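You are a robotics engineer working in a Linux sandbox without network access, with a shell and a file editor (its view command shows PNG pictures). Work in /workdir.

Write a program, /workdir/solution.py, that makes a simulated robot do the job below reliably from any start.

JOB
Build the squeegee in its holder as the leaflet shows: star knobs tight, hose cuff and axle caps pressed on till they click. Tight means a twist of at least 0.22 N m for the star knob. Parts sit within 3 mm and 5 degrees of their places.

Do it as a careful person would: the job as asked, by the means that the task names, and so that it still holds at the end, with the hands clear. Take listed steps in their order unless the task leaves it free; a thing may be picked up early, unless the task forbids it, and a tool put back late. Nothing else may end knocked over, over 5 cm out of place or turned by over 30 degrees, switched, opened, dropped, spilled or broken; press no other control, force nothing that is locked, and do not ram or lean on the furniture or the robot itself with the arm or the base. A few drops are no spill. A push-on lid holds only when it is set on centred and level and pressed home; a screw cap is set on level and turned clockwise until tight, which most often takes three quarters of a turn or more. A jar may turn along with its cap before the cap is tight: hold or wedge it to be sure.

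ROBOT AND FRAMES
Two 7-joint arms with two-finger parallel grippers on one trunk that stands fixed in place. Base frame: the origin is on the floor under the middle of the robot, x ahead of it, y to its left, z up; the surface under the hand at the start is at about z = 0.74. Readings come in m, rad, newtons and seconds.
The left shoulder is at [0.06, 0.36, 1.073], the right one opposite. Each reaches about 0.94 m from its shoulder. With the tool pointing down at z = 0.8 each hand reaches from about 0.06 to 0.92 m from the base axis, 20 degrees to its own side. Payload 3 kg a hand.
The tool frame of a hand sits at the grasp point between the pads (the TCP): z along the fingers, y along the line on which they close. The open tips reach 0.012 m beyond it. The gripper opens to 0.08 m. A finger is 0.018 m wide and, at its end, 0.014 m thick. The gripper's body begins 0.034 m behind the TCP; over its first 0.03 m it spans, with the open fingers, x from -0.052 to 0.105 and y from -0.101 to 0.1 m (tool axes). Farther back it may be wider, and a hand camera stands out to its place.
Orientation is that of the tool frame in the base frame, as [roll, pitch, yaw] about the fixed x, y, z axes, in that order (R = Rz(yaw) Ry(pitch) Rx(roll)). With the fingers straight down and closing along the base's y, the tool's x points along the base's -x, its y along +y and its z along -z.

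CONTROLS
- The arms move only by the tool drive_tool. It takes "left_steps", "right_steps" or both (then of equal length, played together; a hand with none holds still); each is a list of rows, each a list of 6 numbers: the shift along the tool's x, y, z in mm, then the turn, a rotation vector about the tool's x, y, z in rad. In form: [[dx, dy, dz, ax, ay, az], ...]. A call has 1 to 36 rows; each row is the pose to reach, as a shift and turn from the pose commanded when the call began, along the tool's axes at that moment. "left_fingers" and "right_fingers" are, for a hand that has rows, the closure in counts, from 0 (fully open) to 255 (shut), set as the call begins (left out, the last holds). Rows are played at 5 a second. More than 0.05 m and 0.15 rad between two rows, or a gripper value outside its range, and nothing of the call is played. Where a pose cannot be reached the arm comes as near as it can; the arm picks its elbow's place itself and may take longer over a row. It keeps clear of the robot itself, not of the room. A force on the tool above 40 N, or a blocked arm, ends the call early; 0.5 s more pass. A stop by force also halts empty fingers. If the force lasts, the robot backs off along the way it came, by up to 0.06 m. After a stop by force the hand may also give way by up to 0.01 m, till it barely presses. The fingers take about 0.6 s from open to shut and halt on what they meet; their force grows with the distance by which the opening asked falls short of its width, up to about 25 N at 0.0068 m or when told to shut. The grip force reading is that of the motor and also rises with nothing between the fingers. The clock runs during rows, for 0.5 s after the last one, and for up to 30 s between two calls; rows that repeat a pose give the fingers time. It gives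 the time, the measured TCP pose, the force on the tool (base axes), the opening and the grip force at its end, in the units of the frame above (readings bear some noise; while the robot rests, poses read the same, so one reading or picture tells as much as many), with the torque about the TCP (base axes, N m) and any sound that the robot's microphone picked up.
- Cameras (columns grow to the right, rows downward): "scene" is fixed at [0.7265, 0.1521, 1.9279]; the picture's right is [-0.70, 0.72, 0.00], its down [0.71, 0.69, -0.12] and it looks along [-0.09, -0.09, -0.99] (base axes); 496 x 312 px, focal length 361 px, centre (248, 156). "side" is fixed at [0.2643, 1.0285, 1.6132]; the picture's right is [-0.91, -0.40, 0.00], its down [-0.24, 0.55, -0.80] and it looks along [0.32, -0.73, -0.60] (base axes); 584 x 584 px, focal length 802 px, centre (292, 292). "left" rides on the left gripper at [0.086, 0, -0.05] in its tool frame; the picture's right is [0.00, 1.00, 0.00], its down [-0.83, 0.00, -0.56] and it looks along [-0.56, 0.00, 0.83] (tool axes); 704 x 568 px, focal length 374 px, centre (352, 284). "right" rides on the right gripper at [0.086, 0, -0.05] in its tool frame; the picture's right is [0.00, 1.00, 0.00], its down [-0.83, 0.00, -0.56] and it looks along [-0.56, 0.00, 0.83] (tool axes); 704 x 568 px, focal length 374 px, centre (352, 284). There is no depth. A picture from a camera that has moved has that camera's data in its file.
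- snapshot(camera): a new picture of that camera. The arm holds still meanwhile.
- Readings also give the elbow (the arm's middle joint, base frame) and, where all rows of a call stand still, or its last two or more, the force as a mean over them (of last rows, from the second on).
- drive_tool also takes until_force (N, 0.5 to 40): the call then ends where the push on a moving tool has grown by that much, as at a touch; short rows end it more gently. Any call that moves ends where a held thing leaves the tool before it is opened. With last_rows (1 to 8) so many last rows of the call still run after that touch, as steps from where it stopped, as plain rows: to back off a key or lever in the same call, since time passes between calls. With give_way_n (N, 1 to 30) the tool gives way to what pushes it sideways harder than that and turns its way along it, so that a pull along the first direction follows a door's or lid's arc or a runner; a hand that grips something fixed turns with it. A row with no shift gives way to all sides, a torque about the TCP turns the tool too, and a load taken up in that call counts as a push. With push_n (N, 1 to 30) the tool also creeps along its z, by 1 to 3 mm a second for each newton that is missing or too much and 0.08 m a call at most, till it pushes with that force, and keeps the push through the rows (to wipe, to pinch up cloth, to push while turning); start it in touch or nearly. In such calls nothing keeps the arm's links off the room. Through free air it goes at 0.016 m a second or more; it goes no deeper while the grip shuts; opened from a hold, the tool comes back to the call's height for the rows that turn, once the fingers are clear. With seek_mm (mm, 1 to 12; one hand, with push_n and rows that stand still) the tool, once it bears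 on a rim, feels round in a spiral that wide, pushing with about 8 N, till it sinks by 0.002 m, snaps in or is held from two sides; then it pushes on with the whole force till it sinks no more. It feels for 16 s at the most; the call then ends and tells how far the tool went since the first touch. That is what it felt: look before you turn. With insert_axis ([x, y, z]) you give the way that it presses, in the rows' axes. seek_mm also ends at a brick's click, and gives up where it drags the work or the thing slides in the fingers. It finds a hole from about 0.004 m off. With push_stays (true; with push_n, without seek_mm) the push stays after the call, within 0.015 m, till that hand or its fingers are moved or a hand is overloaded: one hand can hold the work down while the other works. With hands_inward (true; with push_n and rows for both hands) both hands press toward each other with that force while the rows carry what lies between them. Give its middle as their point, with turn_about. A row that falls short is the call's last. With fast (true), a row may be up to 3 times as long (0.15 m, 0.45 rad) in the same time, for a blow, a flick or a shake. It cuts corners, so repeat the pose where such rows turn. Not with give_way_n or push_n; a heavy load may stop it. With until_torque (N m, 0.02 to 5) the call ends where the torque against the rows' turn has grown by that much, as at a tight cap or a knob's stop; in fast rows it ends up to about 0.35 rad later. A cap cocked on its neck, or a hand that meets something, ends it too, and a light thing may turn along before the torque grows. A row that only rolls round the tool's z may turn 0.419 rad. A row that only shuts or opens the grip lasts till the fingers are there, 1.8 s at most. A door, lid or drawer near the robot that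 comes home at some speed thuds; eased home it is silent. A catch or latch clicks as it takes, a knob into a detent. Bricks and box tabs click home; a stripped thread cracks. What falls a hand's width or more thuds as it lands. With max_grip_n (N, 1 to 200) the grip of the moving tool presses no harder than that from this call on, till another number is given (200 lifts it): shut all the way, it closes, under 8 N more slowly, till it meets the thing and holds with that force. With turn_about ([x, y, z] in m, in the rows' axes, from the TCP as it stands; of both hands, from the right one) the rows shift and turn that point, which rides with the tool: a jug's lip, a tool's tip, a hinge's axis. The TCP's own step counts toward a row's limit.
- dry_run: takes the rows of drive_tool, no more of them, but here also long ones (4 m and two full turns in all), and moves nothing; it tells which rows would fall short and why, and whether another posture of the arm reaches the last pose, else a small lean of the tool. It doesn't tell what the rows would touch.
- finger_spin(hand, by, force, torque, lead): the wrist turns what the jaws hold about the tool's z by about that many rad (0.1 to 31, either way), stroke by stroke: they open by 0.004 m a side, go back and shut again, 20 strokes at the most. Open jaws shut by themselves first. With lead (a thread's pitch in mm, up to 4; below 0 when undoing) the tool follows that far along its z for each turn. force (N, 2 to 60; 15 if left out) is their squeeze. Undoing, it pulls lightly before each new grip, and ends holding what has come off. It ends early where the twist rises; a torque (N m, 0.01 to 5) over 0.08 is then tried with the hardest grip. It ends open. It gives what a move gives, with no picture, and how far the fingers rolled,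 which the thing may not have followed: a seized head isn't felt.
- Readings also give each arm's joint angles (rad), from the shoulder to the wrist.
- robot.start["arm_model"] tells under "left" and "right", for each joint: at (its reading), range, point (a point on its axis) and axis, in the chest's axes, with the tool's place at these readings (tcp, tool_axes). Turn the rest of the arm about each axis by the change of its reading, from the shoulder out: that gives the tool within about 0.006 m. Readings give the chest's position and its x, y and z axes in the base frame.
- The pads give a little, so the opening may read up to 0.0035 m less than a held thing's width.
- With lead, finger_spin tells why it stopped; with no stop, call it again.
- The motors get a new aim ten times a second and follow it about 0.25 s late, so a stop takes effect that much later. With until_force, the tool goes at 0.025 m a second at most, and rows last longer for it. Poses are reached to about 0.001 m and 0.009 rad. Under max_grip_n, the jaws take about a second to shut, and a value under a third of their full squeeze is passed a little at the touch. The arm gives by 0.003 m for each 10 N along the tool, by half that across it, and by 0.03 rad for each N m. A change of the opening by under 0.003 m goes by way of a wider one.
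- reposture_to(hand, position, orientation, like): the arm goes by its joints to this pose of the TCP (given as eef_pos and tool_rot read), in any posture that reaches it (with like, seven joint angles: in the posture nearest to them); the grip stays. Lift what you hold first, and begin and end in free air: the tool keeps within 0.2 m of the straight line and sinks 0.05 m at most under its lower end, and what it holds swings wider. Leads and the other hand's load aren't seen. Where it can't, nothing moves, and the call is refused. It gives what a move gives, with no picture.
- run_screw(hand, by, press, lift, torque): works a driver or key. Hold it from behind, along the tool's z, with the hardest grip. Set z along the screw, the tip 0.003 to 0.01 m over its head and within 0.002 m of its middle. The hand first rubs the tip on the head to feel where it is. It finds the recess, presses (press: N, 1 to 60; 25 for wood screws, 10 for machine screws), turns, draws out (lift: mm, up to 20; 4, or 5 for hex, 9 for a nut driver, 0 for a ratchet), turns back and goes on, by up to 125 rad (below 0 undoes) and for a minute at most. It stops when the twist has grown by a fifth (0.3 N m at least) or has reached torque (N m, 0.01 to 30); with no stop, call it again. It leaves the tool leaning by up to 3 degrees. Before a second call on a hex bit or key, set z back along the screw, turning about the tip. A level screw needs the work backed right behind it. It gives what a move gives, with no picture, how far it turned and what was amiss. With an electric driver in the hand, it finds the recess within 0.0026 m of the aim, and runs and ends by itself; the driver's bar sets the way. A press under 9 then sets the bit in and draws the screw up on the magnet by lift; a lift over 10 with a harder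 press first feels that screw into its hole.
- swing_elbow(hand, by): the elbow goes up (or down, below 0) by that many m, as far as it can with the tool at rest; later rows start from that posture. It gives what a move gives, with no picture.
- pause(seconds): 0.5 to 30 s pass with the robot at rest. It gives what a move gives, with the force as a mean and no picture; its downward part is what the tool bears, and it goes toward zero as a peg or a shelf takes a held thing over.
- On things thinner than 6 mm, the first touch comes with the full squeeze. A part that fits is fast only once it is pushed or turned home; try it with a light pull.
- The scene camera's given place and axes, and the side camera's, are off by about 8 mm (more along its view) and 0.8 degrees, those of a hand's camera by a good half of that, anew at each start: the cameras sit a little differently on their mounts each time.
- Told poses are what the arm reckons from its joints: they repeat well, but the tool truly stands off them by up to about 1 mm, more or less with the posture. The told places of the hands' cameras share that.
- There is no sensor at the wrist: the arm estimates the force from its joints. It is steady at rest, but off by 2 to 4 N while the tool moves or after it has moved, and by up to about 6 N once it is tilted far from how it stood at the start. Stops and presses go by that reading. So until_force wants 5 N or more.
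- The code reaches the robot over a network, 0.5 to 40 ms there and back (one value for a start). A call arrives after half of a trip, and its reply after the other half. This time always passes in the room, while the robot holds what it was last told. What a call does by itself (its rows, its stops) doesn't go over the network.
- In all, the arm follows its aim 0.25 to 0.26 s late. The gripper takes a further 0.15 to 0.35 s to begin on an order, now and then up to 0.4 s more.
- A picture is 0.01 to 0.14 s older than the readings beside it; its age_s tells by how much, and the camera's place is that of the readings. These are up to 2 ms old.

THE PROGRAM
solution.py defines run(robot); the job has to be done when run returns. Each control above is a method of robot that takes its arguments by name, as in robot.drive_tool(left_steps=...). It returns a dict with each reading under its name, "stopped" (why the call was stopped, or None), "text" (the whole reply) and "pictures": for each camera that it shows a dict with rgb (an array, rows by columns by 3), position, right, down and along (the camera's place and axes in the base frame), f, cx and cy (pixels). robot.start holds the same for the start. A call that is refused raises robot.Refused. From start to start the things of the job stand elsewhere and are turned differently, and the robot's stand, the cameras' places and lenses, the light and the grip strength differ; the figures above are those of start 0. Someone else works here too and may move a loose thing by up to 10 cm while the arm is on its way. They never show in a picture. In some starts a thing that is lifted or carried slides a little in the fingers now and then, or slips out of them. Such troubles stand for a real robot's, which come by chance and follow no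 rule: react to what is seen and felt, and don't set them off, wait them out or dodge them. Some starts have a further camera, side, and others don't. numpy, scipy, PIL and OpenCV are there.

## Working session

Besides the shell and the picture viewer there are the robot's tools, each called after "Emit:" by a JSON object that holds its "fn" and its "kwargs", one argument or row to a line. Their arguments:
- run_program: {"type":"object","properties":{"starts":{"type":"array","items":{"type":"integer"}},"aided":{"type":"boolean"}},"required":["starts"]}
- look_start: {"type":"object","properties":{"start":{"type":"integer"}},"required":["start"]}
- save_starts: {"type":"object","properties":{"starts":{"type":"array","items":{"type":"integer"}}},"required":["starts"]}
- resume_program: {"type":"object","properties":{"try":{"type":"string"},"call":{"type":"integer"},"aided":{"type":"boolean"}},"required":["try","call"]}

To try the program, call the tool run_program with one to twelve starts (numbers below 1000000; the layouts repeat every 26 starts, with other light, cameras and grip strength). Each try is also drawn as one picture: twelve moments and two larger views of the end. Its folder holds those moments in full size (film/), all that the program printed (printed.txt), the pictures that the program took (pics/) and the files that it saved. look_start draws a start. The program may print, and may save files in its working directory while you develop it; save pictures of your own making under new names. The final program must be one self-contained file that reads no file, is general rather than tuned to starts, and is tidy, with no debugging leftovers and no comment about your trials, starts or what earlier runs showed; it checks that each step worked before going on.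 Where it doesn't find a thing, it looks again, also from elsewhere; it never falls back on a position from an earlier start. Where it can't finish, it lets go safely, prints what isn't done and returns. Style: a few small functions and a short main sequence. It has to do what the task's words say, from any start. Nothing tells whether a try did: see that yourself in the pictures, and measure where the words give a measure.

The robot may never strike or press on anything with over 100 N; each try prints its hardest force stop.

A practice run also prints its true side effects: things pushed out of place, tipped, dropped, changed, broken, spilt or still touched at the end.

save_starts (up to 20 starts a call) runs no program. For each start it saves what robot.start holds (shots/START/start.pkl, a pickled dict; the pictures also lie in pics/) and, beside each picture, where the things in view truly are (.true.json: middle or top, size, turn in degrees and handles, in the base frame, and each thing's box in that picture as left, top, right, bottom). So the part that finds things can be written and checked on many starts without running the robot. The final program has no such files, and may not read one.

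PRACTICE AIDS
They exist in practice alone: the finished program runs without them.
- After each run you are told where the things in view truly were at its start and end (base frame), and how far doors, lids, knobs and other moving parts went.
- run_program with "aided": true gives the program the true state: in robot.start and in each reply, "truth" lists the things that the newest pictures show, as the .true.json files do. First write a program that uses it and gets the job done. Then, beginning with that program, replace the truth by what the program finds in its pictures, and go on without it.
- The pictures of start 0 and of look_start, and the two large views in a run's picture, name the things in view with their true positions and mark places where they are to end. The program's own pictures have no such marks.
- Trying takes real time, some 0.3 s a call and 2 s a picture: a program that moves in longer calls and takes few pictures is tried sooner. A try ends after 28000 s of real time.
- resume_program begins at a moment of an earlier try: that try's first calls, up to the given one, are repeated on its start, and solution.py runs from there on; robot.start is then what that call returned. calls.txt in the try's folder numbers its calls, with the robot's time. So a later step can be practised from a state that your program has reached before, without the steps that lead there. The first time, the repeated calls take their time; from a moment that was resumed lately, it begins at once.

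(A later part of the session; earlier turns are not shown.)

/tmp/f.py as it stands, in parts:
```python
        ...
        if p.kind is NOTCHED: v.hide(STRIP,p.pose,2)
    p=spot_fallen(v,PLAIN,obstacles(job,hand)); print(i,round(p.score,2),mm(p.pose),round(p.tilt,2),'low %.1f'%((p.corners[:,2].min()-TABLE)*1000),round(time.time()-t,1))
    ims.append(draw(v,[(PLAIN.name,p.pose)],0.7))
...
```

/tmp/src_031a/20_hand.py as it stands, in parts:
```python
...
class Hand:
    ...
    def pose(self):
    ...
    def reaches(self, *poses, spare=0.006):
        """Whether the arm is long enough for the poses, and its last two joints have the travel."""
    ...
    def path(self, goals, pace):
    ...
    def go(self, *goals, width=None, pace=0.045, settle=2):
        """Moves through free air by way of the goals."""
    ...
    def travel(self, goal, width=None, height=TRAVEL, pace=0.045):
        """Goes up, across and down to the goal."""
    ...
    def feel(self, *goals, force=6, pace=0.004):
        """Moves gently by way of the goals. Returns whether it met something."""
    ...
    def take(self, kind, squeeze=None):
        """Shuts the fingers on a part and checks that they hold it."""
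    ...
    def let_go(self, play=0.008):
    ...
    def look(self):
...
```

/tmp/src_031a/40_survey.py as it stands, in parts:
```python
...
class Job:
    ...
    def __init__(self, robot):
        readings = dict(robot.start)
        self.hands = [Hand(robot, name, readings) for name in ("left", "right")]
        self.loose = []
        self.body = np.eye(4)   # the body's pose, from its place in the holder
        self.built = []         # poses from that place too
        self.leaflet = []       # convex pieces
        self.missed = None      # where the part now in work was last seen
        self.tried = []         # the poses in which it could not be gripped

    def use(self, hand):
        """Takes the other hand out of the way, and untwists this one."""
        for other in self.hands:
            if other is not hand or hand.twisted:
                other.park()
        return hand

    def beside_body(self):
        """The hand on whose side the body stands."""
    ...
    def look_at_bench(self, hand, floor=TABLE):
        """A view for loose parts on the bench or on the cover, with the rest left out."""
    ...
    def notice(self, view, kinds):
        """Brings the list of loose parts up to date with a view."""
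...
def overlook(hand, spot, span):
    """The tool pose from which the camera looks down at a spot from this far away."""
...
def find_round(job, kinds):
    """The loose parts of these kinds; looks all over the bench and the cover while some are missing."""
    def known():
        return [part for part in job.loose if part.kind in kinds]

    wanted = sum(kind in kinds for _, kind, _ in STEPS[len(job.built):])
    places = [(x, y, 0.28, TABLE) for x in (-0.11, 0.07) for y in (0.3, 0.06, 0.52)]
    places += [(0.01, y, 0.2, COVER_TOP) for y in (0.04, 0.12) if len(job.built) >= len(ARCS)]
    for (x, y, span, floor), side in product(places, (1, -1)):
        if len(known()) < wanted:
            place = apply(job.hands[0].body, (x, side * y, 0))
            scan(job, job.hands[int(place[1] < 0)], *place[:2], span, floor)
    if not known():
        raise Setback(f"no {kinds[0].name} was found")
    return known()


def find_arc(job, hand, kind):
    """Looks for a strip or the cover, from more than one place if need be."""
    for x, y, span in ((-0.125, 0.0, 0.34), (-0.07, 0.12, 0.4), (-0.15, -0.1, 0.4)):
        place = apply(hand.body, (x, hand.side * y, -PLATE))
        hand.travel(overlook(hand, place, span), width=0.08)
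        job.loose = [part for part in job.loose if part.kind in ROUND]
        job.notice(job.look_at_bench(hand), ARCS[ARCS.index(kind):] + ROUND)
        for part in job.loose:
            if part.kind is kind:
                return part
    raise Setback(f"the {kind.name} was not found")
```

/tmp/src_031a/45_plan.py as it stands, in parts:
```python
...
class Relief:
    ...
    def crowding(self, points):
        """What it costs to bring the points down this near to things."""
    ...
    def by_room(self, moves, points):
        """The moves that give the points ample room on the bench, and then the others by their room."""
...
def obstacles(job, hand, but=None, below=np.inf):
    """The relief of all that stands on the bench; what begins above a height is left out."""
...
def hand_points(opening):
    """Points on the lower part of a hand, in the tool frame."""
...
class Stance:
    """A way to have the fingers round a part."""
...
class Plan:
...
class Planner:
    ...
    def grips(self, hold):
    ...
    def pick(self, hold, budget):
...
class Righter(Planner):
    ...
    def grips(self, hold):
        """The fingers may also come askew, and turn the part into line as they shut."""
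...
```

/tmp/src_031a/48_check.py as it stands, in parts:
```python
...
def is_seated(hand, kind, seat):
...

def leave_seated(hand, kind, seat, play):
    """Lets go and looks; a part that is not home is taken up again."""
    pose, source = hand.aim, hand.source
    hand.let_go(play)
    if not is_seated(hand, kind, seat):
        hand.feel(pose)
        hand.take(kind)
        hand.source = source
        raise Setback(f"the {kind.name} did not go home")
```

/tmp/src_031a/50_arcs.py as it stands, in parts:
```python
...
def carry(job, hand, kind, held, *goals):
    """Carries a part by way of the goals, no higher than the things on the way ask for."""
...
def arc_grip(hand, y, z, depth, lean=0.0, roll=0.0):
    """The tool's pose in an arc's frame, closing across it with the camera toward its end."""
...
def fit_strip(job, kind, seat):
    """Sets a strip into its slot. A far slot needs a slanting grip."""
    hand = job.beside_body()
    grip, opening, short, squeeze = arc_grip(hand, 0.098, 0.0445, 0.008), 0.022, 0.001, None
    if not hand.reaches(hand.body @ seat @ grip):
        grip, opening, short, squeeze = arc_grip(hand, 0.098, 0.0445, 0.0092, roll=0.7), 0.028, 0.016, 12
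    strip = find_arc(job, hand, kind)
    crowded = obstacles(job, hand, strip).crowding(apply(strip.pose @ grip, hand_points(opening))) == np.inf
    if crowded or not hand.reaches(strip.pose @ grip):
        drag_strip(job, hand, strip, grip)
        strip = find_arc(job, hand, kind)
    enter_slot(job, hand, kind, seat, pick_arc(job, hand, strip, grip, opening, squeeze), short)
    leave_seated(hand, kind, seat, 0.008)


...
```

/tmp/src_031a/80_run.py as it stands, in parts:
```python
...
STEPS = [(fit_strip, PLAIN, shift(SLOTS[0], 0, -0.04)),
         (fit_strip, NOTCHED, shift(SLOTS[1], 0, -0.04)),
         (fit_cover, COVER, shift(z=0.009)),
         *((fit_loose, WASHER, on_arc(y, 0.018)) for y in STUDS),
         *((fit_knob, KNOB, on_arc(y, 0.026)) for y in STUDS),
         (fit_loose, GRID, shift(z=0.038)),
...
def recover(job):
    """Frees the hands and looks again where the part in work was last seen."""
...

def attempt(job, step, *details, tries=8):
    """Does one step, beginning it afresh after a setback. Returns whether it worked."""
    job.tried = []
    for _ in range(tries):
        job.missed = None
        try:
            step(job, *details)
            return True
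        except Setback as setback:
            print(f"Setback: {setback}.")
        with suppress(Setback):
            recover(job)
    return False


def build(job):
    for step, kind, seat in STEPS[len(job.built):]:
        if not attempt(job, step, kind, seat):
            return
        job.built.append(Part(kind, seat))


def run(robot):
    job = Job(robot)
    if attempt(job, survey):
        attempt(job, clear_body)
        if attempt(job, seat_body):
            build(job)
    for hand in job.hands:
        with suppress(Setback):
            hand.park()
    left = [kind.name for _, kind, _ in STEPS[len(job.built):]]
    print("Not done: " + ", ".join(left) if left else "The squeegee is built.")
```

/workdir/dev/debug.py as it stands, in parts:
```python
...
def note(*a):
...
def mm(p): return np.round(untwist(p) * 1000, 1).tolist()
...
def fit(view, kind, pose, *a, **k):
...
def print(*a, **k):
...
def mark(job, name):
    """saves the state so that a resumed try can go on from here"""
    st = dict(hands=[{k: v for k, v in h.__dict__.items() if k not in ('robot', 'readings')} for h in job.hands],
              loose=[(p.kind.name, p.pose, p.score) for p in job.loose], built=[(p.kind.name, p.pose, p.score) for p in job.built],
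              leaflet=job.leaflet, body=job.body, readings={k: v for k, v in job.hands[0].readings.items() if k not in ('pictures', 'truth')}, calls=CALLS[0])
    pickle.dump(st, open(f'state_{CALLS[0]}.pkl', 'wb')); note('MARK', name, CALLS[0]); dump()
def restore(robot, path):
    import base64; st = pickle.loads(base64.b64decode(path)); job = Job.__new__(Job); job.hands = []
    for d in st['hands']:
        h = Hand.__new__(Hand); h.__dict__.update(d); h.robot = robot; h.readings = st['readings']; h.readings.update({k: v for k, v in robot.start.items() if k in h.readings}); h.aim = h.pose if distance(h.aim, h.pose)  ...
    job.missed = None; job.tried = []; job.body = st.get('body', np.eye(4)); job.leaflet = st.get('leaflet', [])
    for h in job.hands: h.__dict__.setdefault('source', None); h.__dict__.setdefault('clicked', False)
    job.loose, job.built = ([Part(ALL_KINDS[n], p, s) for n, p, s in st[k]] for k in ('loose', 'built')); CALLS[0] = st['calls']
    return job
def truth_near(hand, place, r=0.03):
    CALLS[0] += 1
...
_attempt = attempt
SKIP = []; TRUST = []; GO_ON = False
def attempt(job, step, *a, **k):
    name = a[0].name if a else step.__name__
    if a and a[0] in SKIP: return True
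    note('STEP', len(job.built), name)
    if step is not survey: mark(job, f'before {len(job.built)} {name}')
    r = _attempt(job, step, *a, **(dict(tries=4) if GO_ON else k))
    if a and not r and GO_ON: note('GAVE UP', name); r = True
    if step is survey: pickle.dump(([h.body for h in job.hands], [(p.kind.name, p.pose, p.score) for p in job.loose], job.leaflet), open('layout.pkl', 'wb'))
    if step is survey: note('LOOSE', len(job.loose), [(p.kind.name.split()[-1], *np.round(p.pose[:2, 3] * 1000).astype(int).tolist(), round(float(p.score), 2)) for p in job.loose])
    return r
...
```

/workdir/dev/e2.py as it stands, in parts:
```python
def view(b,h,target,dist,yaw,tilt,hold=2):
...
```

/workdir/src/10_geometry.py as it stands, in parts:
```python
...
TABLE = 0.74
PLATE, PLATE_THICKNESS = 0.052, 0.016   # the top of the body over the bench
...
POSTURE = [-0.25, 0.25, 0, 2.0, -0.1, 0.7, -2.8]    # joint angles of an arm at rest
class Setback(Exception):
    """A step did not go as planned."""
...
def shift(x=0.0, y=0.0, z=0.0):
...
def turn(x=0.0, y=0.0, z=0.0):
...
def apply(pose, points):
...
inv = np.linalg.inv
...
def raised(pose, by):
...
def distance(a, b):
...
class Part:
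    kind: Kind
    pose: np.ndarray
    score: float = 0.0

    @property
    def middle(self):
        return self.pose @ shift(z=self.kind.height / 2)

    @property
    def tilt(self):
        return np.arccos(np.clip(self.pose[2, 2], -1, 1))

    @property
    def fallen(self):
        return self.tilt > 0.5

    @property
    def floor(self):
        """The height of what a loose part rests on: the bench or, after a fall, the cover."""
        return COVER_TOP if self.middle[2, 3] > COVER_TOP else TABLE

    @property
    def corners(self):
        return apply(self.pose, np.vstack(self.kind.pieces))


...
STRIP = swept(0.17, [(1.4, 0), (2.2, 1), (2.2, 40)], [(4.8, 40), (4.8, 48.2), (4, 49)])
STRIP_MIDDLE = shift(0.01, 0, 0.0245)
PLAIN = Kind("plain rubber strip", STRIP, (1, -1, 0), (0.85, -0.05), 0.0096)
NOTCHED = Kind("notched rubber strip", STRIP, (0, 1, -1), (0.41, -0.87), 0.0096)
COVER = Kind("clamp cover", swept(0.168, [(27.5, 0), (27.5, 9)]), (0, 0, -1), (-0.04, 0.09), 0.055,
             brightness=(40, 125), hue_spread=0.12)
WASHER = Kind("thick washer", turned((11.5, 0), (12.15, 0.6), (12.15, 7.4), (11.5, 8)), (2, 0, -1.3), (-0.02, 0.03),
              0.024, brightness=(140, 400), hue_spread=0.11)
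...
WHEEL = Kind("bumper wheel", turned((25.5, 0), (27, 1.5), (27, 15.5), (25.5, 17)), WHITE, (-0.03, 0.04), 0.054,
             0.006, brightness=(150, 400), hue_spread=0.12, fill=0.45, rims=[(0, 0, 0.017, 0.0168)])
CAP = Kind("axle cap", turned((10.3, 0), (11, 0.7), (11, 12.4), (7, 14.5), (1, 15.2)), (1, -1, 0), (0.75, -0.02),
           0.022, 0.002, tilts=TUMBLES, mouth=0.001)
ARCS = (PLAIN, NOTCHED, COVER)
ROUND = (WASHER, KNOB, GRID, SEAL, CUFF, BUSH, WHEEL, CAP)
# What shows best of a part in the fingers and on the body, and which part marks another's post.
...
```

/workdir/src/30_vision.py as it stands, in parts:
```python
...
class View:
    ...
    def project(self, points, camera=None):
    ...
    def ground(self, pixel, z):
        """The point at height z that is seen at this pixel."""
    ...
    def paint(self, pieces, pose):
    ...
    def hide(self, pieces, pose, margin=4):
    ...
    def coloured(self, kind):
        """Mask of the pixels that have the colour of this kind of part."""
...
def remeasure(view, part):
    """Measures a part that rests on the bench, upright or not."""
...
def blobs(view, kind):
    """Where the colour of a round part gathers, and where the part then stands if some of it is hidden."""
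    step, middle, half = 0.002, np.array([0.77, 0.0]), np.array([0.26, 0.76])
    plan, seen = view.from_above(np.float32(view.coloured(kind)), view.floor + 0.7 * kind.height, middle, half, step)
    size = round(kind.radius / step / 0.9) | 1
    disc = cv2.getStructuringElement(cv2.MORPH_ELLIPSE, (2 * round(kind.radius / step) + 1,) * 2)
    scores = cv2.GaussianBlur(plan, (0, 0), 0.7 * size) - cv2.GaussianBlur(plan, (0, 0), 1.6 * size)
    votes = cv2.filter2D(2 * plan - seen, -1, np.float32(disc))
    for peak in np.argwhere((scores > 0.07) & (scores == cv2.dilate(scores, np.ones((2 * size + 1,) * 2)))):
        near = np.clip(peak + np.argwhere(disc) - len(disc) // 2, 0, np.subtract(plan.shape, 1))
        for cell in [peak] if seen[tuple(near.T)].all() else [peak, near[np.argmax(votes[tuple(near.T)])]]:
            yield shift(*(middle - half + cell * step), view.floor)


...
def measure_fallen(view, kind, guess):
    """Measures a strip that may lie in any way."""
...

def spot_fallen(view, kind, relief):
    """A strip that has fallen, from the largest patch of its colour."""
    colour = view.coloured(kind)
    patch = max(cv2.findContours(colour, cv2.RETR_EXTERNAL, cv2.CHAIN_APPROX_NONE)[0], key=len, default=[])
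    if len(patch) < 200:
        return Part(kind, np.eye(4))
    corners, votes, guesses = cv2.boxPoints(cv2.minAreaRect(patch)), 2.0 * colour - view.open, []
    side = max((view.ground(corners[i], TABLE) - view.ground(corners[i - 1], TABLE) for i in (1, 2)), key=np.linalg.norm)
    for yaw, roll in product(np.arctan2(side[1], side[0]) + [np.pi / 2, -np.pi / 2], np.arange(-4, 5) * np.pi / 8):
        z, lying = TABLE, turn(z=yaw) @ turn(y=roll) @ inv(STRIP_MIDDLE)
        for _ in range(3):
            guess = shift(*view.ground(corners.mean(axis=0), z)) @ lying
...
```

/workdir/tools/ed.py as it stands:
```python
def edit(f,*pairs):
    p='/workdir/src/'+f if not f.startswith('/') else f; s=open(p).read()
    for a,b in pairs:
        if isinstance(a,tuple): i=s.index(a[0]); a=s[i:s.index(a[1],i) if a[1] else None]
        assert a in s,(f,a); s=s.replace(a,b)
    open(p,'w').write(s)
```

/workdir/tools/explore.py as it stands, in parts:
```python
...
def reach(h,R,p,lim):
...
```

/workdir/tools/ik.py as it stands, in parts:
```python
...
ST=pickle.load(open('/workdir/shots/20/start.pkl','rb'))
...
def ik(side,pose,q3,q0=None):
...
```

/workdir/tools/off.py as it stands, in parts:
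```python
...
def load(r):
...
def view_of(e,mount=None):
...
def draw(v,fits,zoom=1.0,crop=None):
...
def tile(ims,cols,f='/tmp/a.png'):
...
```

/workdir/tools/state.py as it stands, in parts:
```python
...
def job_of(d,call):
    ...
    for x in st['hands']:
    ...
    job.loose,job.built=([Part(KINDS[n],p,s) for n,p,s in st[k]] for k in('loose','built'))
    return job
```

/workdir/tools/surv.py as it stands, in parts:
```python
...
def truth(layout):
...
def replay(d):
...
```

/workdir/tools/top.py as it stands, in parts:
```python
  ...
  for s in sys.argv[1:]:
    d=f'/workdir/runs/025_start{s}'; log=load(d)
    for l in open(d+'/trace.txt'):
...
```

View /tmp/a.png

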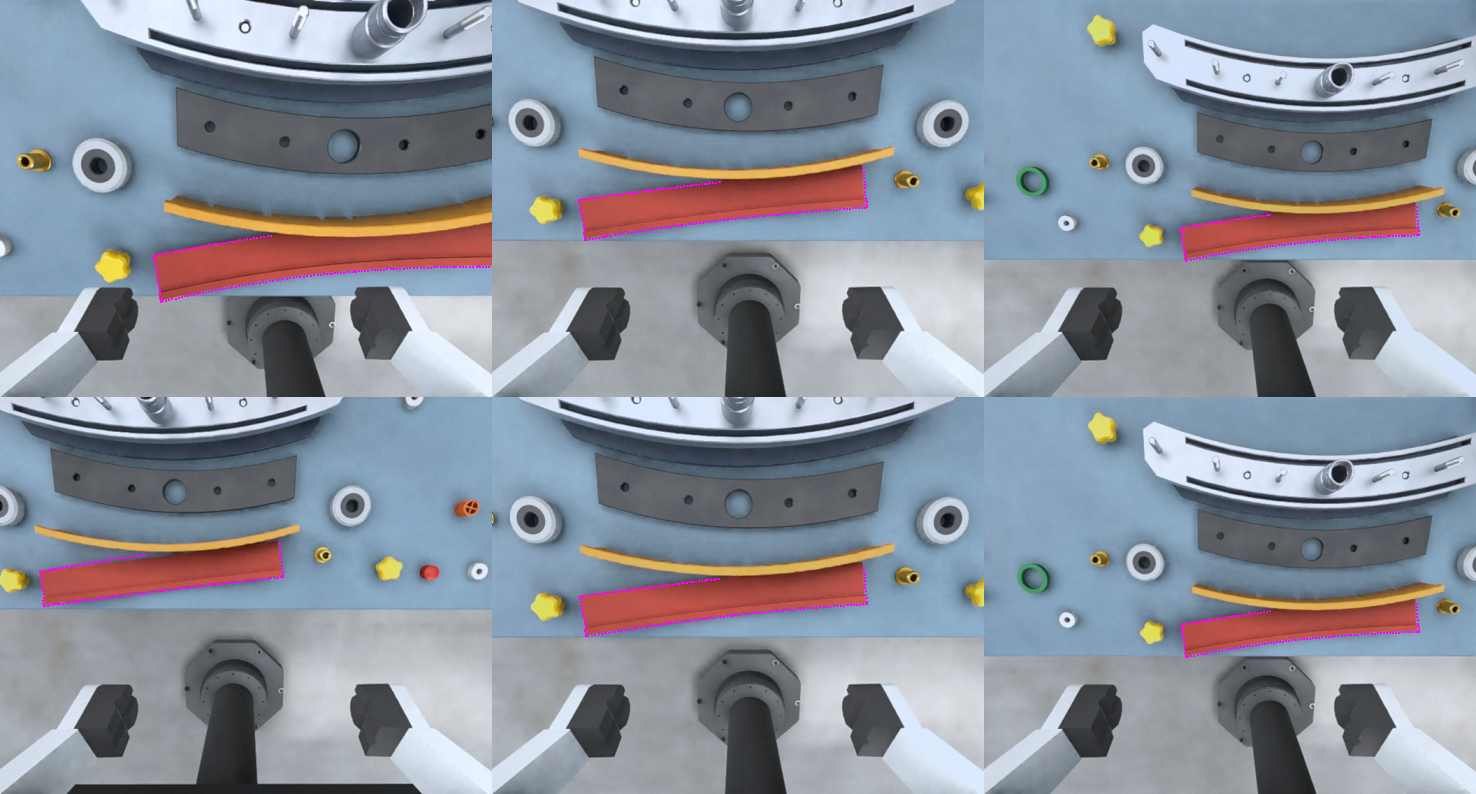

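```bash
cd /workdir; cat tools/ik.py | head -40; cat /tmp/surv.txt | cut -c1-200
```

```text
import sys; sys.path.insert(0,'/workdir/tools')
from off import *
ST=pickle.load(open('/workdir/shots/20/start.pkl','rb'))
def fk(side,q):
    m=ST['arm_model'][side]; T=np.eye(4)
    for p,a,q0,qq in zip(m['point'],m['axis'],m['at'],q):
        T=T@shift(*p)@turn(*(np.array(a)*(qq-q0)))@shift(*-np.array(p))
    E=shift(*m['tcp']); E[:3,:3]=np.array(m['tool_axes']).T
    return shift(*ST['chest position'])@T@E
def ik(side,pose,q3,q0=None):
    m=ST['arm_model'][side]; q0=np.array(m['at']) if q0 is None else q0
    f=lambda q: np.r_[untwist(inv(pose)@fk(side,q))*[10,10,10,1,1,1], q[2]-q3, 1e-3*(q-q0)]
    r=least_squares(f,q0); return r.x, np.abs(r.fun[:6]).max()
class H(Hand):
    def __init__(s,name,body=None):
        s.name=name; s.side=1 if name=='left' else -1; s.shoulder=np.array([0.06,0.36*s.side,1.073]); s.body=body
if __name__=='__main__':
    h=H('left')
    for x in (0.643,0.596):
        pose=shift(x,0.068,TABLE)@arc_grip(h,0.098,0.0445,0.0092,roll=0.7); print(pose[:3,3])
        for q3 in (-0.8,-0.4,0,0.4,0.8): print(q3,*ik('left',pose,q3))
0 18 {'cap': 1} [] err 1.9 min [(0.45, 'cap'), (0.57, 'bush')]
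1 17 {} [] err 1.5 min [(0.67, 'cuff'), (0.68, 'cap')]
5 17 {} [] err 1.7 min [(0.56, 'knob'), (0.61, 'cap')]
6 18 {'cap': 1} [('wheel', [0.84, -0.428], [0.73, 0.79, 0.83, 0.0, 0.0, 0.0])] err 3.2 min [(0.4, 'cap'), (0.53, 'grid')]
8 17 {} [] err 1.3 min [(0.65, 'cap'), (0.68, 'knob')]
9 16 {'wheel': -1} [('wheel', [0.602, 0.521], [0.0, 0.0, 0.0, 0.58, 0.71, 0.75])] err 2.8 min [(0.39, 'washer'), (0.62, 'seal')]
10 17 {} [] err 1.4 min [(0.61, 'seal'), (0.63, 'knob')]
11 17 {} [] err 3.1 min [(0.51, 'bush'), (0.53, 'cap')]
14 17 {} [] err 2.4 min [(0.56, 'grid'), (0.58, 'cuff')]
15 17 {} [] err 2.7 min [(0.5, 'knob'), (0.51, 'bush')]
25 17 {} [] err 1.8 min [(0.53, 'seal'), (0.58, 'wheel')]
3 17 {} [] err 3.0 min [(0.53, 'seal'), (0.53, 'washer')]
22 17 {} [] err 1.8 min [(0.51, 'washer'), (0.58, 'grid')]
24 17 {} [] err 1.0 min [(0.68, 'knob'), (0.69, 'grid')]
25 17 {} [] err 1.7 min [(0.66, 'seal'), (0.69, 'cap')]
2 17 {'washer': 1, 'bush': -1} [('bush', [0.68, 0.369], [0.0, 0.0, 0.0, 0.7, 0.63, 0.05])] err 2.0 min [(0.58, 'knob'), (0.59, 'knob')]
3 17 {} [] err 3.0 min [(0.47, 'cap'), (0.48, 'washer')]
4 17 {} [] err 1.3 min [(0.53, 'bush'), (0.62, 'knob')]
7 17 {} [] err 2.9 min [(0.59, 'washer'), (0.62, 'cap')]
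12 17 {} [] err 1.7 min [(0.59, 'seal'), (0.62, 'washer')]
13 18 {'washer': 1} [] err 1.8 min [(0.45, 'washer'), (0.67, 'knob')]
16 17 {} [('washer', [0.648, 0.438], [0.0, 0.0, 0.0, 0.75, 0.56, 0.62]), ('wheel', [0.731, 0.163], [0.36, 0.0, 0.0, 0.7, 0.55, 0.64])] err 3.1 min [(0.58, 'cap'), (0.61, 'seal')]
17 17 {} [] err 5.5 min [(0.43, 'washer'), (0.56, 'grid')]
19 17 {} [] err 2.3 min [(0.58, 'wheel'), (0.6, 'washer')]
```

```bash
cd /workdir; for r in 030_start104 030_start110 030_start113 028_start80 028_start91; do python3 - $r <<'P'
import sys,pickle,collections
b,loose,l=pickle.load(open(f'runs/{sys.argv[1]}/layout.pkl','rb'))
print(sys.argv[1],dict(collections.Counter(n.split()[-1] for n,_,_ in loose)))
P
done
cat > /tmp/g.py <<'P'
import sys; sys.path.insert(0,'/workdir/tools')
from surv import *
ims=[]
for r,kind in (('030_start104',CAP),('030_start110',CAP),('028_start91',WASHER),('028_start80',WASHER)):
    job,views=replay('/workdir/runs/'+r); t=truth(int(r.split('start')[1])%26)
    for p in job.loose:
        if p.kind is kind and min(np.hypot(*(p.pose[:2,3]-x['centre'][:2])) for x in t if x['name']==kind.name)>0.006:
            print(r,p.kind,p.pose[:3,3],round(p.tilt,2),round(p.score,2))
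            if p.score<0.7:
                v=max(views,key=lambda v:remeasure(v,p).score); ims.append(draw(v,[(kind.name,p.pose)],3,(*v.project(p.middle[:3,3]),300)))
tile(ims,4)
P
python3 /tmp/g.py
```

```text
030_start104 {'cap': 3, 'cuff': 1, 'bush': 2, 'knob': 4, 'wheel': 2, 'seal': 1, 'washer': 4, 'grid': 1, 'strip': 2}
030_start110 {'washer': 4, 'wheel': 2, 'cuff': 1, 'knob': 4, 'cap': 2, 'seal': 1, 'bush': 2, 'grid': 1, 'cover': 1, 'strip': 2}
030_start113 {'cuff': 1, 'washer': 4, 'knob': 4, 'grid': 1, 'wheel': 2, 'bush': 2, 'seal': 1, 'cap': 2, 'strip': 2, 'cover': 1}
028_start80 {'grid': 1, 'wheel': 2, 'cuff': 1, 'cap': 2, 'bush': 1, 'seal': 1, 'washer': 5, 'knob': 4, 'strip': 2, 'cover': 1}
028_start91 {'washer': 5, 'bush': 2, 'cuff': 1, 'wheel': 2, 'knob': 4, 'cap': 2, 'seal': 1, 'grid': 1, 'cover': 1, 'strip': 2}Traceback (most recent call last):
  File "/tmp/g.py", line 7, in <module>
    if p.kind is kind and min(np.hypot(*(p.pose[:2,3]-x['centre'][:2])) for x in t if x['name']==kind.name)>0.006:
                          ~~~^^^^^^^^^^^^^^^^^^^^^^^^^^^^^^^^^^^^^^^^^^^^^^^^^^^^^^^^^^^^^^^^^^^^^^^^^^^^^^
ValueError: min() iterable argument is empty
```

View /tmp/a.png

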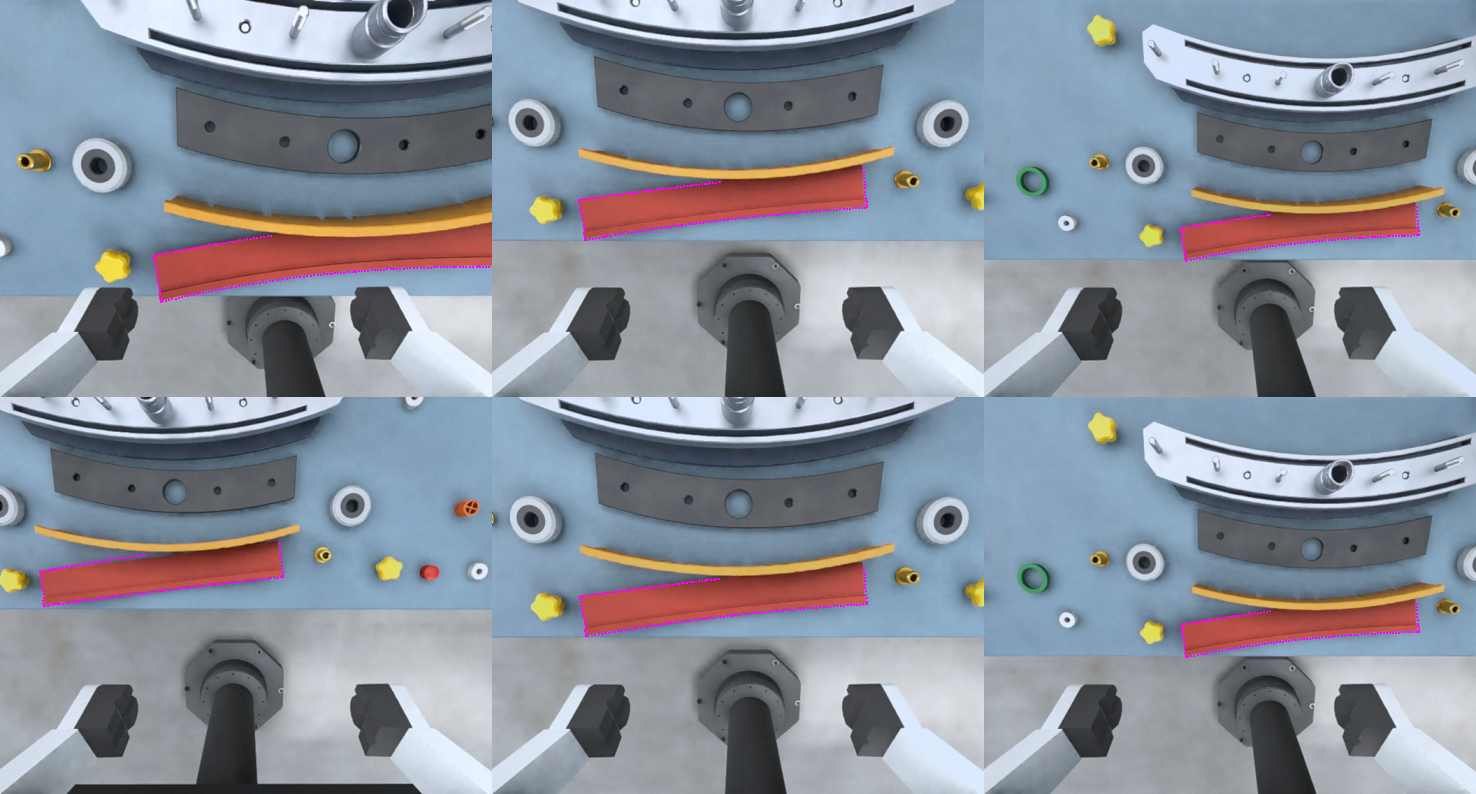

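```bash
cd /workdir; cat > /tmp/g.py <<'P'
import sys; sys.path.insert(0,'/workdir/tools')
from surv import *
ims=[]
for r,kind in (('030_start104',CAP),('030_start110',CAP),('028_start91',WASHER),('028_start80',WASHER),('030_start113',WHEEL)):
    job,views=replay('/workdir/runs/'+r); t=truth(int(r.split('start')[1])%26)
    ps=[p for p in job.loose if p.kind is kind]; print(r,[(np.round(p.pose[:2,3],3).tolist(),round(float(p.tilt),1),round(float(p.score),2)) for p in ps])
    p=min(ps,key=lambda p:p.score)
    if kind is WHEEL:
        p=Part(WHEEL,shift(0.602,0.521,TABLE)); print([(q.kind.name,round(float(q.score),2)) for q in job.loose if distance(q.pose,p.pose)<0.04])
    v=max(views,key=lambda v:remeasure(v,p).score); ims.append(draw(v,[(kind.name,p.pose)],3,(*v.project(p.middle[:3,3]),300)))
tile(ims,5)
P
python3 /tmp/g.py
```

```text
030_start104 [([0.587, 0.09], 0.0, 0.45), ([0.645, -0.306], 0.0, 0.9), ([0.807, 0.276], 0.0, 0.83)]
030_start110 [([0.645, -0.544], 0.0, 0.4), ([0.652, -0.53], 0.0, 0.61), ([0.776, 0.107], 0.0, 0.95)]
028_start91 [([0.827, -0.414], 0.0, 0.94), ([0.866, -0.272], 0.0, 0.85), ([0.512, 0.219], 0.0, 0.45), ([0.847, 0.214], 0.0, 0.78), ([0.726, 0.394], 0.0, 0.74)]
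028_start80 [([0.809, -0.175], 0.0, 1.0), ([0.752, -0.155], 0.0, 0.76), ([0.699, 0.298], 0.0, 0.91), ([0.701, 0.453], 0.0, 0.79), ([0.68, 0.369], 0.0, 0.76)]
030_start113 [([0.616, -0.297], 0.0, 0.93)]
[]
```

View /tmp/a.png

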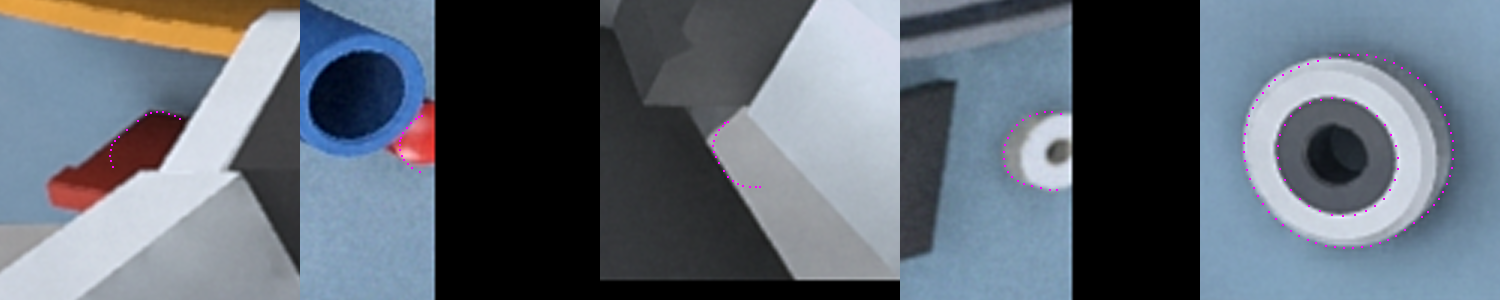

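```bash
cd /workdir; cat > /tmp/g.py <<'P'
import sys; sys.path.insert(0,'/workdir/tools')
from surv import *
log=load('/workdir/runs/030_start113'); ims=[]
for e in [e for e in log if e['tag']=='look_at_bench'][3:6]:
    v=view_of(e); p=Part(WHEEL,shift(0.602,0.521,TABLE))
    print([(np.round((g-p.pose)[:2,3]*1000).tolist(),round(float(remeasure(v,Part(WHEEL,g)).score),2)) for g in blobs(v,WHEEL) if distance(g,p.pose)<0.05])
    v.rgb[v.coloured(WHEEL)>0]=(0,255,0); ims.append(draw(v,[],3,(*v.project(p.middle[:3,3]),300)))
tile(ims,3)
P
python3 /tmp/g.py
```

```text
[]
[]
[([14.0, -1.0], 0.05)]
```

View /tmp/a.png

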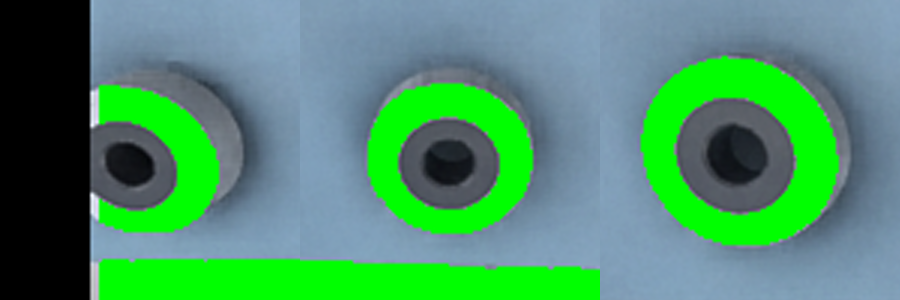

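```bash
cd /workdir; python3 - <<'P'
import sys; sys.path.insert(0,'tools')
from ed import edit
edit('30_vision.py',
('''    scores = cv2.GaussianBlur(plan, (0, 0), 0.7 * size) - cv2.GaussianBlur(plan, (0, 0), 1.6 * size)
''','''    small = np.maximum(plan - cv2.morphologyEx(np.maximum(plan, ~seen), cv2.MORPH_OPEN, np.ones((2 * size + 5,) * 2)), 0)
    scores = cv2.GaussianBlur(small, (0, 0), 0.7 * size) - cv2.GaussianBlur(small, (0, 0), 1.6 * size)
'''),
(('def spot_fallen(',None),'''def spot_fallen(view, kind):
    """A strip that has fallen on the bench or on the body, from the largest patch of its colour."""
    colour = view.coloured(kind)
    patch = max(cv2.findContours(colour, cv2.RETR_EXTERNAL, cv2.CHAIN_APPROX_NONE)[0], key=len, default=[])
    if len(patch) < 200:
        return Part(kind, np.eye(4))
    corners, votes = cv2.boxPoints(cv2.minAreaRect(patch)), 2.0 * colour - view.open
    x, y, _ = max(np.diff([view.ground(corner, TABLE) for corner in corners], axis=0), key=np.linalg.norm)
    ways = product((0.018, PLATE + 0.022), np.arctan2(y, x) + np.array([0.5, -0.5]) * np.pi, np.arange(-4, 5) * np.pi / 8)
    guesses = [shift(*view.ground(corners.mean(axis=0), TABLE + z)) @ turn(z=yaw) @ turn(y=roll) @ inv(STRIP_MIDDLE)
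               for z, yaw, roll in ways]
    guesses.sort(key=lambda guess: -np.sum(votes * view.paint(STRIP, guess)))
    return max((measure_fallen(view, kind, guess) for guess in guesses[:16]), key=lambda part: part.score)
'''))
P
python3 /tmp/g.py; sed -i 's/,obstacles(job,hand))/)/' /tmp/f.py; python3 /tmp/f.py | head -6; cp /tmp/surv.txt /tmp/surv0.txt;  (python3 -u tools/surv.py runs/030_start1* runs/028_start* > /tmp/surv.txt 2>&1 &)
```

```text
[([-2.0, -11.0], 0.09), ([-2.0, 3.0], 0.66)]
[([2.0, -1.0], 0.71)]
[([2.0, -1.0], 0.71)]
20 0.84 [633.2, 74.1, 744.3, 63.3, -1500.6, 157.6] 1.5 low 1.2 4.0
21 0.84 [632.4, 72.5, 742.0, 80.4, -1495.1, 110.4] 1.5 low -0.2 4.0
22 0.88 [632.0, 73.2, 741.0, 72.0, -1498.7, 127.3] 1.5 low -1.4 3.3
23 0.87 [632.1, 72.6, 742.5, 78.1, -1491.9, 113.2] 1.49 low 0.4 3.7
24 0.87 [632.3, 72.7, 742.2, 79.8, -1499.3, 111.7] 1.5 low 0.1 3.6
25 0.87 [632.0, 73.0, 741.1, 73.4, -1500.6, 124.9] 1.5 low -1.3 3.1
```

```bash
cd /workdir; grep -h 'HELD .*strip' runs/028*/trace.txt runs/030*/trace.txt | awk '{print $6,$9,$10,$11,$12,$13,$14,$15}' | tr -d '[],' | awk '{printf "%s:%s/%s ", substr($1,1,1),$5,$7} END {print ""}'
cat > src/55_fallen.py <<'P'


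# ---------------------------------------------------------------- a strip that has fallen

def drawn_back(pose, by):
    return pose @ shift(z=-by)


def look_at_strip(job, hand, kind):
    """A view for a strip that may lie on anything, with the other strip left out."""
    view = hand.look()
    for part in job.loose:
        if part.kind in STRIPS and part.kind is not kind and part.score > 0.35 and not part.fallen:
            view.hide(STRIP, part.pose, 2)
    return view


def find_fallen(job, hand, kind):
    """Looks for a strip on the bench and on the body, in whatever pose."""
    found = []
    for x, y in ((-0.12, 0.02), (-0.02, 0.02), (-0.1, -0.08)):
        if not any(part.score > 0.7 for part in found):
            hand.travel(overlook(hand, apply(hand.body, (x, hand.side * y, -PLATE)), 0.36), width=0.08)
            job.loose = [part for part in job.loose if part.kind in ROUND]
            job.notice(job.look_at_bench(hand), [other for _, other, _ in job.todo if other is not kind])
            found.append(spot_fallen(look_at_strip(job, hand, kind), kind))
    return max(found, key=lambda part: part.score)


def plan_lift(job, hands, strip):
    """The best way to grip a fallen strip: by its head if that is up, else across its height."""
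    best = Plan()
    for hand in hands:
        relief = obstacles(job, hand)
        for y, roll, lean, depth, play in product((0.1, 0.08, 0.12, 0.14, 0.16), (0, np.pi / 2, -np.pi / 2),
                                                  (0, 0.25, -0.25), (0.003, 0.007), (0.02, 0.01)):
            z, width = (strip.kind.height / 2, strip.kind.height) if roll else (0.0445, strip.kind.grip_width)
            hold = arc_grip(hand, y, z, depth, lean, roll)
            poses = [drawn_back(strip.pose @ hold, by) for by in (0, 0.02, 0.04, 0.08)]
            cost = abs(roll) + 20 * abs(y - 0.1) + abs(lean) + 100 * depth - 30 * play
            if cost < best.cost and poses[0][2, 2] < -0.6 and hand.reaches(*poses):
                cost += relief.crowding(np.vstack([apply(pose, hand_points(width + play)) for pose in poses]))
                if cost < best.cost:
                    best = Plan(cost, hand, hold, Stance(opening=width + play))
    return best


def close_on(hand, kind, pose, opening):
    """Brings the fingers along their length round a strip and grips it."""
    hand.go(drawn_back(pose, 0.08), drawn_back(pose, 0.03), width=opening)
    try:
        if hand.feel(pose) and distance(hand.pose, pose) > 0.003:
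            raise Setback(f"the fingers struck the {kind.name}")
        hand.take(kind)
    except Setback:
        hand.grip(opening)
        hand.go(drawn_back(pose, 0.08))
        raise


def meeting_place(*grips):
    """A pose of a strip, half rolled over, in which both hands have their grips in reach."""
    roll = np.pi / 4 * np.sign(grips[0][1][0, 2])
    for x, yaw in product((0.66, 0.62, 0.58, 0.54), (0, 0.3, -0.3, 0.6, -0.6)):
        place = shift(x, 0, TABLE + 0.16) @ turn(z=yaw) @ turn(y=roll) @ inv(STRIP_MIDDLE)
        if all(hand.reaches(place @ grip, drawn_back(place @ grip, 0.08), spare=0.02) for hand, grip in grips):
            return place
    raise Setback("the hands can't meet")


def hand_over(job, giver, kind, held):
    """Passes a strip to the other hand, which takes it by its head. Returns that hand and how it holds it."""
    taker = job.hands[giver.side > 0]
    grip = arc_grip(taker, 0.1, 0.0445, 0.003)
    place = meeting_place((giver, inv(held)), (taker, grip))
    carry(job, giver, kind, held, place @ inv(held))
    taker.travel(drawn_back(place @ grip, 0.08), width=0.08, height=1.0)
    place, support = fit(taker.look(), kind, place, (0.005, 0.002, 0.002, 0.01, 0.03, 0.05), reaches=(24, 16, 8, 4, 2))
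    if support < 0.3:
        raise Setback(f"the {kind.name} has slid in the fingers")
    close_on(taker, kind, place @ grip, 0.035)
    giver.grip(0.08)
    giver.source = None
    giver.go(drawn_back(giver.aim, 0.08))
    return job.use(taker), inv(taker.pose) @ place


def lift_strip(job, strip):
    """Picks a fallen strip up. Returns the hand that then holds its head, and how."""
    kind, plan = strip.kind, plan_lift(job, job.hands, strip)
    if plan.hand:
        job.use(plan.hand).travel(drawn_back(strip.pose @ plan.hold, 0.08), width=0.08)
        strip = measure_fallen(look_at_strip(job, plan.hand, kind), kind, strip.pose)
        if strip.score < 0.25:
            raise Setback(f"the {kind.name} is not where it was")
        plan = plan_lift(job, [plan.hand], strip)
    if not plan.hand:
        if job.todo[1][1] in STRIPS:        # the leaflet leaves the order of the two strips free
            job.todo[:2] = job.todo[1], job.todo[0]
        raise Setback(f"the hands can't get at the {kind.name}")
    hand, by_head = plan.hand, plan.pick.opening < kind.height
    close_on(hand, kind if by_head else replace(kind, grip_width=kind.height), strip.pose @ plan.hold, plan.pick.opening)
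    return (hand, inv(plan.hold)) if by_head else hand_over(job, hand, kind, inv(plan.hold))


def stand_up(job, strip):
    """Stands a fallen strip on the bench, in front of the cover."""
    hand, held = lift_strip(job, strip)
    places = [hand.body @ shift(x, y, -PLATE) for x in (-0.19, -0.17, -0.21, -0.225) for y in (0, 0.03, -0.03)]
    places = [place for place in places if hand.reaches(place @ inv(held))] or places
    hand.source = obstacles(job, hand).by_room(places, np.vstack(STRIP))[0] @ inv(held)
    carry(job, hand, strip.kind, held, raised(hand.source, 0.02))
    hand.feel(hand.source, pace=0.003)
    hand.let_go()


def retrieve(job, kind, seat):
    """Sees where a strip is after a setback, and stands it up if need be. Returns whether it has fallen home."""
    hand = job.beside_body()
    strip = find_fallen(job, hand, kind)
    if strip.score < 0.5 or distance(strip.pose, hand.body @ seat) < 0.005:
        return has_fallen_home(hand, kind, seat)
    if strip.tilt > 0.12 or strip.pose[2, 3] > TABLE + 0.004:
        stand_up(job, strip)
    return False
P
python3 - <<'P'
import sys; sys.path.insert(0,'tools')
from ed import edit
edit('10_geometry.py',('ARCS = (PLAIN, NOTCHED, COVER)\n','STRIPS, ARCS = (PLAIN, NOTCHED), (PLAIN, NOTCHED, COVER)\n'))
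edit('40_survey.py',
('''        self.leaflet = []       # convex pieces
''','''        self.todo = list(STEPS)
        self.leaflet = []       # convex pieces
        self.retrying = False   # whether the step in work has had a setback
'''),
('in STEPS[len(job.built):])','in job.todo)'),
('job.notice(job.look_at_bench(hand), ARCS[ARCS.index(kind):] + ROUND)','job.notice(job.look_at_bench(hand), job.kinds)'),
('''    def use(self, hand):''','''    @property
    def kinds(self):
        """The kinds of part that are still to be built in."""
        return list(dict.fromkeys(kind for _, kind, _ in self.todo))

    def use(self, hand):'''),
('''    places = [(x, y, 0.28, TABLE) for x in (-0.11, 0.07) for y in (0.3, 0.06, 0.52)]
''','''    places = [(0.04, 0.34, 0.2, TABLE)] + [(x, y, 0.28, TABLE) for x in (-0.11, 0.07) for y in (0.3, 0.06, 0.52)]
'''))
edit('55_fallen.py',('[other for _, other, _ in job.todo if other is not kind]','[other for other in job.kinds if other is not kind]'))
edit('48_check.py',('''def leave_seated(''','''def has_fallen_home(hand, kind, seat):
    hand.travel(overlook(hand, apply(hand.body @ seat, (0, hand.side * 0.05, kind.height)), 0.22), width=0.08)
    return is_seated(hand, kind, seat)


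def leave_seated('''))
edit('50_arcs.py',
('''    """Sets a strip into its slot. A far slot needs a slanting grip."""
''','''    """Sets a strip into its slot. A far slot needs a slanting grip."""
    if job.retrying and retrieve(job, kind, seat):
        return
'''),
('''    hand = job.beside_body()
    cover = find_arc(job, hand, kind)
''','''    hand = job.beside_body()
    if job.retrying and has_fallen_home(hand, kind, seat):
        return
    cover = find_arc(job, hand, kind)
'''))
edit('80_run.py',
(('def attempt(','def run('),'''def attempt(job, step, tries=8):
    """Does one step, beginning it afresh after a setback. Returns whether it worked."""
    job.tried = []
    for count in range(tries):
        job.missed, job.retrying = None, count > 0
        try:
            step(job)
            return True
        except Setback as setback:
            print(f"Setback: {setback}.")
        with suppress(Setback):
            recover(job)
    return False


def fit_next(job):
    step, kind, seat = job.todo[0]
    step(job, kind, seat)
    job.built.append(Part(kind, seat))
    del job.todo[0]


'''),
('''            build(job)
''','''            while job.todo and attempt(job, fit_next):
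                pass
'''),
('in STEPS[len(job.built):]]','in job.todo]'))
edit('/workdir/dev/debug.py',
(('def attempt(job, step','    if step is survey: pickle.dump'),'''def attempt(job, step, **k):
    a = job.todo[0][1:] if step is fit_next else ()
    name = a[0].name if a else step.__name__
    if a and a[0] in SKIP: job.built.append(Part(*job.todo.pop(0)[1:])); return True
    note('STEP', len(job.built), name)
    if step is not survey: mark(job, f'before {len(job.built)} {name}')
    r = _attempt(job, step, **(dict(tries=4) if GO_ON else k))
    if a and not r and GO_ON: note('GAVE UP', name); job.built.append(Part(*job.todo.pop(0)[1:])); r = True
'''),
("leaflet=job.leaflet, body","todo=[next(i for i, s in enumerate(STEPS) if s is t) for t in job.todo], leaflet=job.leaflet, body"),
("CALLS[0] = st['calls']\n","CALLS[0] = st['calls']\n    job.retrying = False; job.todo = [STEPS[i] for i in st.get('todo', range(len(job.built), len(STEPS)))]\n"))
edit('/workdir/tools/state.py',("    return job","    job.retrying=False; job.todo=[STEPS[i] for i in st.get('todo',range(len(job.built),len(STEPS)))]\n    return job"))
P
cat > /tmp/f.py <<'P'
import sys,time; sys.path.insert(0,'/workdir/tools')
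from state import *
from ik import ik,fk
d='/workdir/runs/030_start114'; log=load(d); job=job_of(d,52); hand=job.hands[0]
job.loose=[p for p in job.loose if p.kind is not PLAIN]
v=view_of(log[21]); p=spot_fallen(v,PLAIN)
for h in job.hands:
    t=time.time(); pl=plan_lift(job,[h],p); print(h.name,pl.cost,pl.hand and (mm(pl.hold),pl.pick.opening),round(time.time()-t,1))
for giver in job.hands:
  for roll in (np.pi/2,-np.pi/2):
    taker=job.hands[giver.side>0]; g=arc_grip(giver,0.1,0.0245,0.003,0,roll); k=arc_grip(taker,0.1,0.0445,0.003)
    place=meeting_place((giver,g),(taker,k)); print(giver.name,roll,np.round((place@STRIP_MIDDLE)[:3,3],3),np.round(place[:3,1],2))
    for h,gr in ((giver,g),(taker,k)):
        for by in (0,0.08):
            q0=np.array(POSTURE)*[h.side,1,h.side,1,h.side,1,h.side]; q,e=ik(h.name,drawn_back(place@gr,by),0,q0); print('   ',h.name,np.round(q,2),round(e,3))
print(job.hands[0].robot if hasattr(job.hands[0],'robot') else '', __import__('ik').ST['arm_model']['left']['range'])
P
python3 /tmp/f.py
```

```text
p:0.8/-6.8 n:0.0/-9.8 p:0.0/-7.1 n:-0.4/-0.4 p:1.0/-5.2 n:-0.7/15.9 p:-0.2/-7.8 n:-0.3/0.6 p:0.1/-8.9 n:-0.3/-9.3 p:-0.9/-3.9 n:-1.4/-3.4 p:0.5/-8.2 n:-0.6/-9.4 p:1.2/3.8 n:0.2/-2.4 p:-0.1/-4.7 n:0.3/-3.7 p:0.0/-5.2 n:-0.6/108.6 p:1.7/-11.0 n:0.8/-10.1 p:-0.1/-5.7 n:0.0/-3.6 p:0.2/-4.8 n:-0.9/0.9 p:-0.5/-0.2 n:-0.8/3.8 p:-0.7/-9.1 n:-1.0/10.4 p:-0.6/-4.2 n:-0.5/8.4 p:-0.5/-6.4 n:-1.5/98.3 p:0.0/-9.3 n:-0.5/26.4 p:0.3/-6.7 n:-0.2/6.0 p:-0.7/0.7 n:-0.2/-3.3 p:-0.3/-5.1 n:-0.5/-3.3 
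left inf None 0.2
right 1.2707963267948967 ([11.4, -99.5, 24.5, 1283.7, -1085.0, -1085.0], np.float64(0.069)) 0.0
left 1.5707963267948966 [0.66 0.   0.9 ] [0.56 0.83 0.  ]
    left [ 0.44  0.57  0.    1.83  1.63  0.28 -3.32] 0.0
    left [ 0.39  0.33  0.    2.05  1.55  0.31 -3.28] 0.0
    right [ 0.27  0.7  -0.    1.48  0.57  1.54  5.23] 0.0
    right [ 0.2   0.77 -0.    1.2   0.54  1.75  5.28] 0.0
left -1.5707963267948966 [0.66 0.   0.9 ] [-0.56  0.83  0.  ]
    left [ 0.31  0.79  0.    1.36  0.47  1.66 -0.85] 0.0
    left [ 0.25  0.94  0.    0.95  0.46  1.92 -0.78] 0.0
    right [ 0.49  0.54 -0.    1.84  1.82  0.08  2.64] 0.0
    right [0.49 0.29 0.   2.08 1.73 0.08 2.73] 0.0
right 1.5707963267948966 [0.66 0.   0.9 ] [-0.56  0.83  0.  ]
    right [0.44 0.56 0.   1.83 1.63 0.28 2.96] 0.0
    right [0.39 0.33 0.   2.06 1.55 0.31 3.01] 0.0
    left [ 0.27  0.7   0.    1.48  0.57  1.54 -1.06] 0.0
    left [ 0.2   0.77  0.    1.2   0.54  1.75 -1.  ] 0.0
right -1.5707963267948966 [0.66 0.   0.9 ] [0.56 0.83 0.  ]
    right [ 0.31  0.79 -0.    1.36  0.47  1.66  5.43] 0.0
    right [ 0.25  0.94 -0.    0.95  0.46  1.91  5.5 ] 0.0
    left [ 0.5   0.54  0.    1.84  1.82  0.08 -3.64] 0.0
    left [ 0.49  0.29  0.    2.08  1.73  0.08 -3.55] 0.0
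 [[-2.86234, 2.86234], [-1.72788, 1.72788], [-2.86234, 2.86234], [0.10472, 3.03687], [-2.86234, 2.86234], [-0.57596, 3.12414], [-3.64774, 2.07694]]
```

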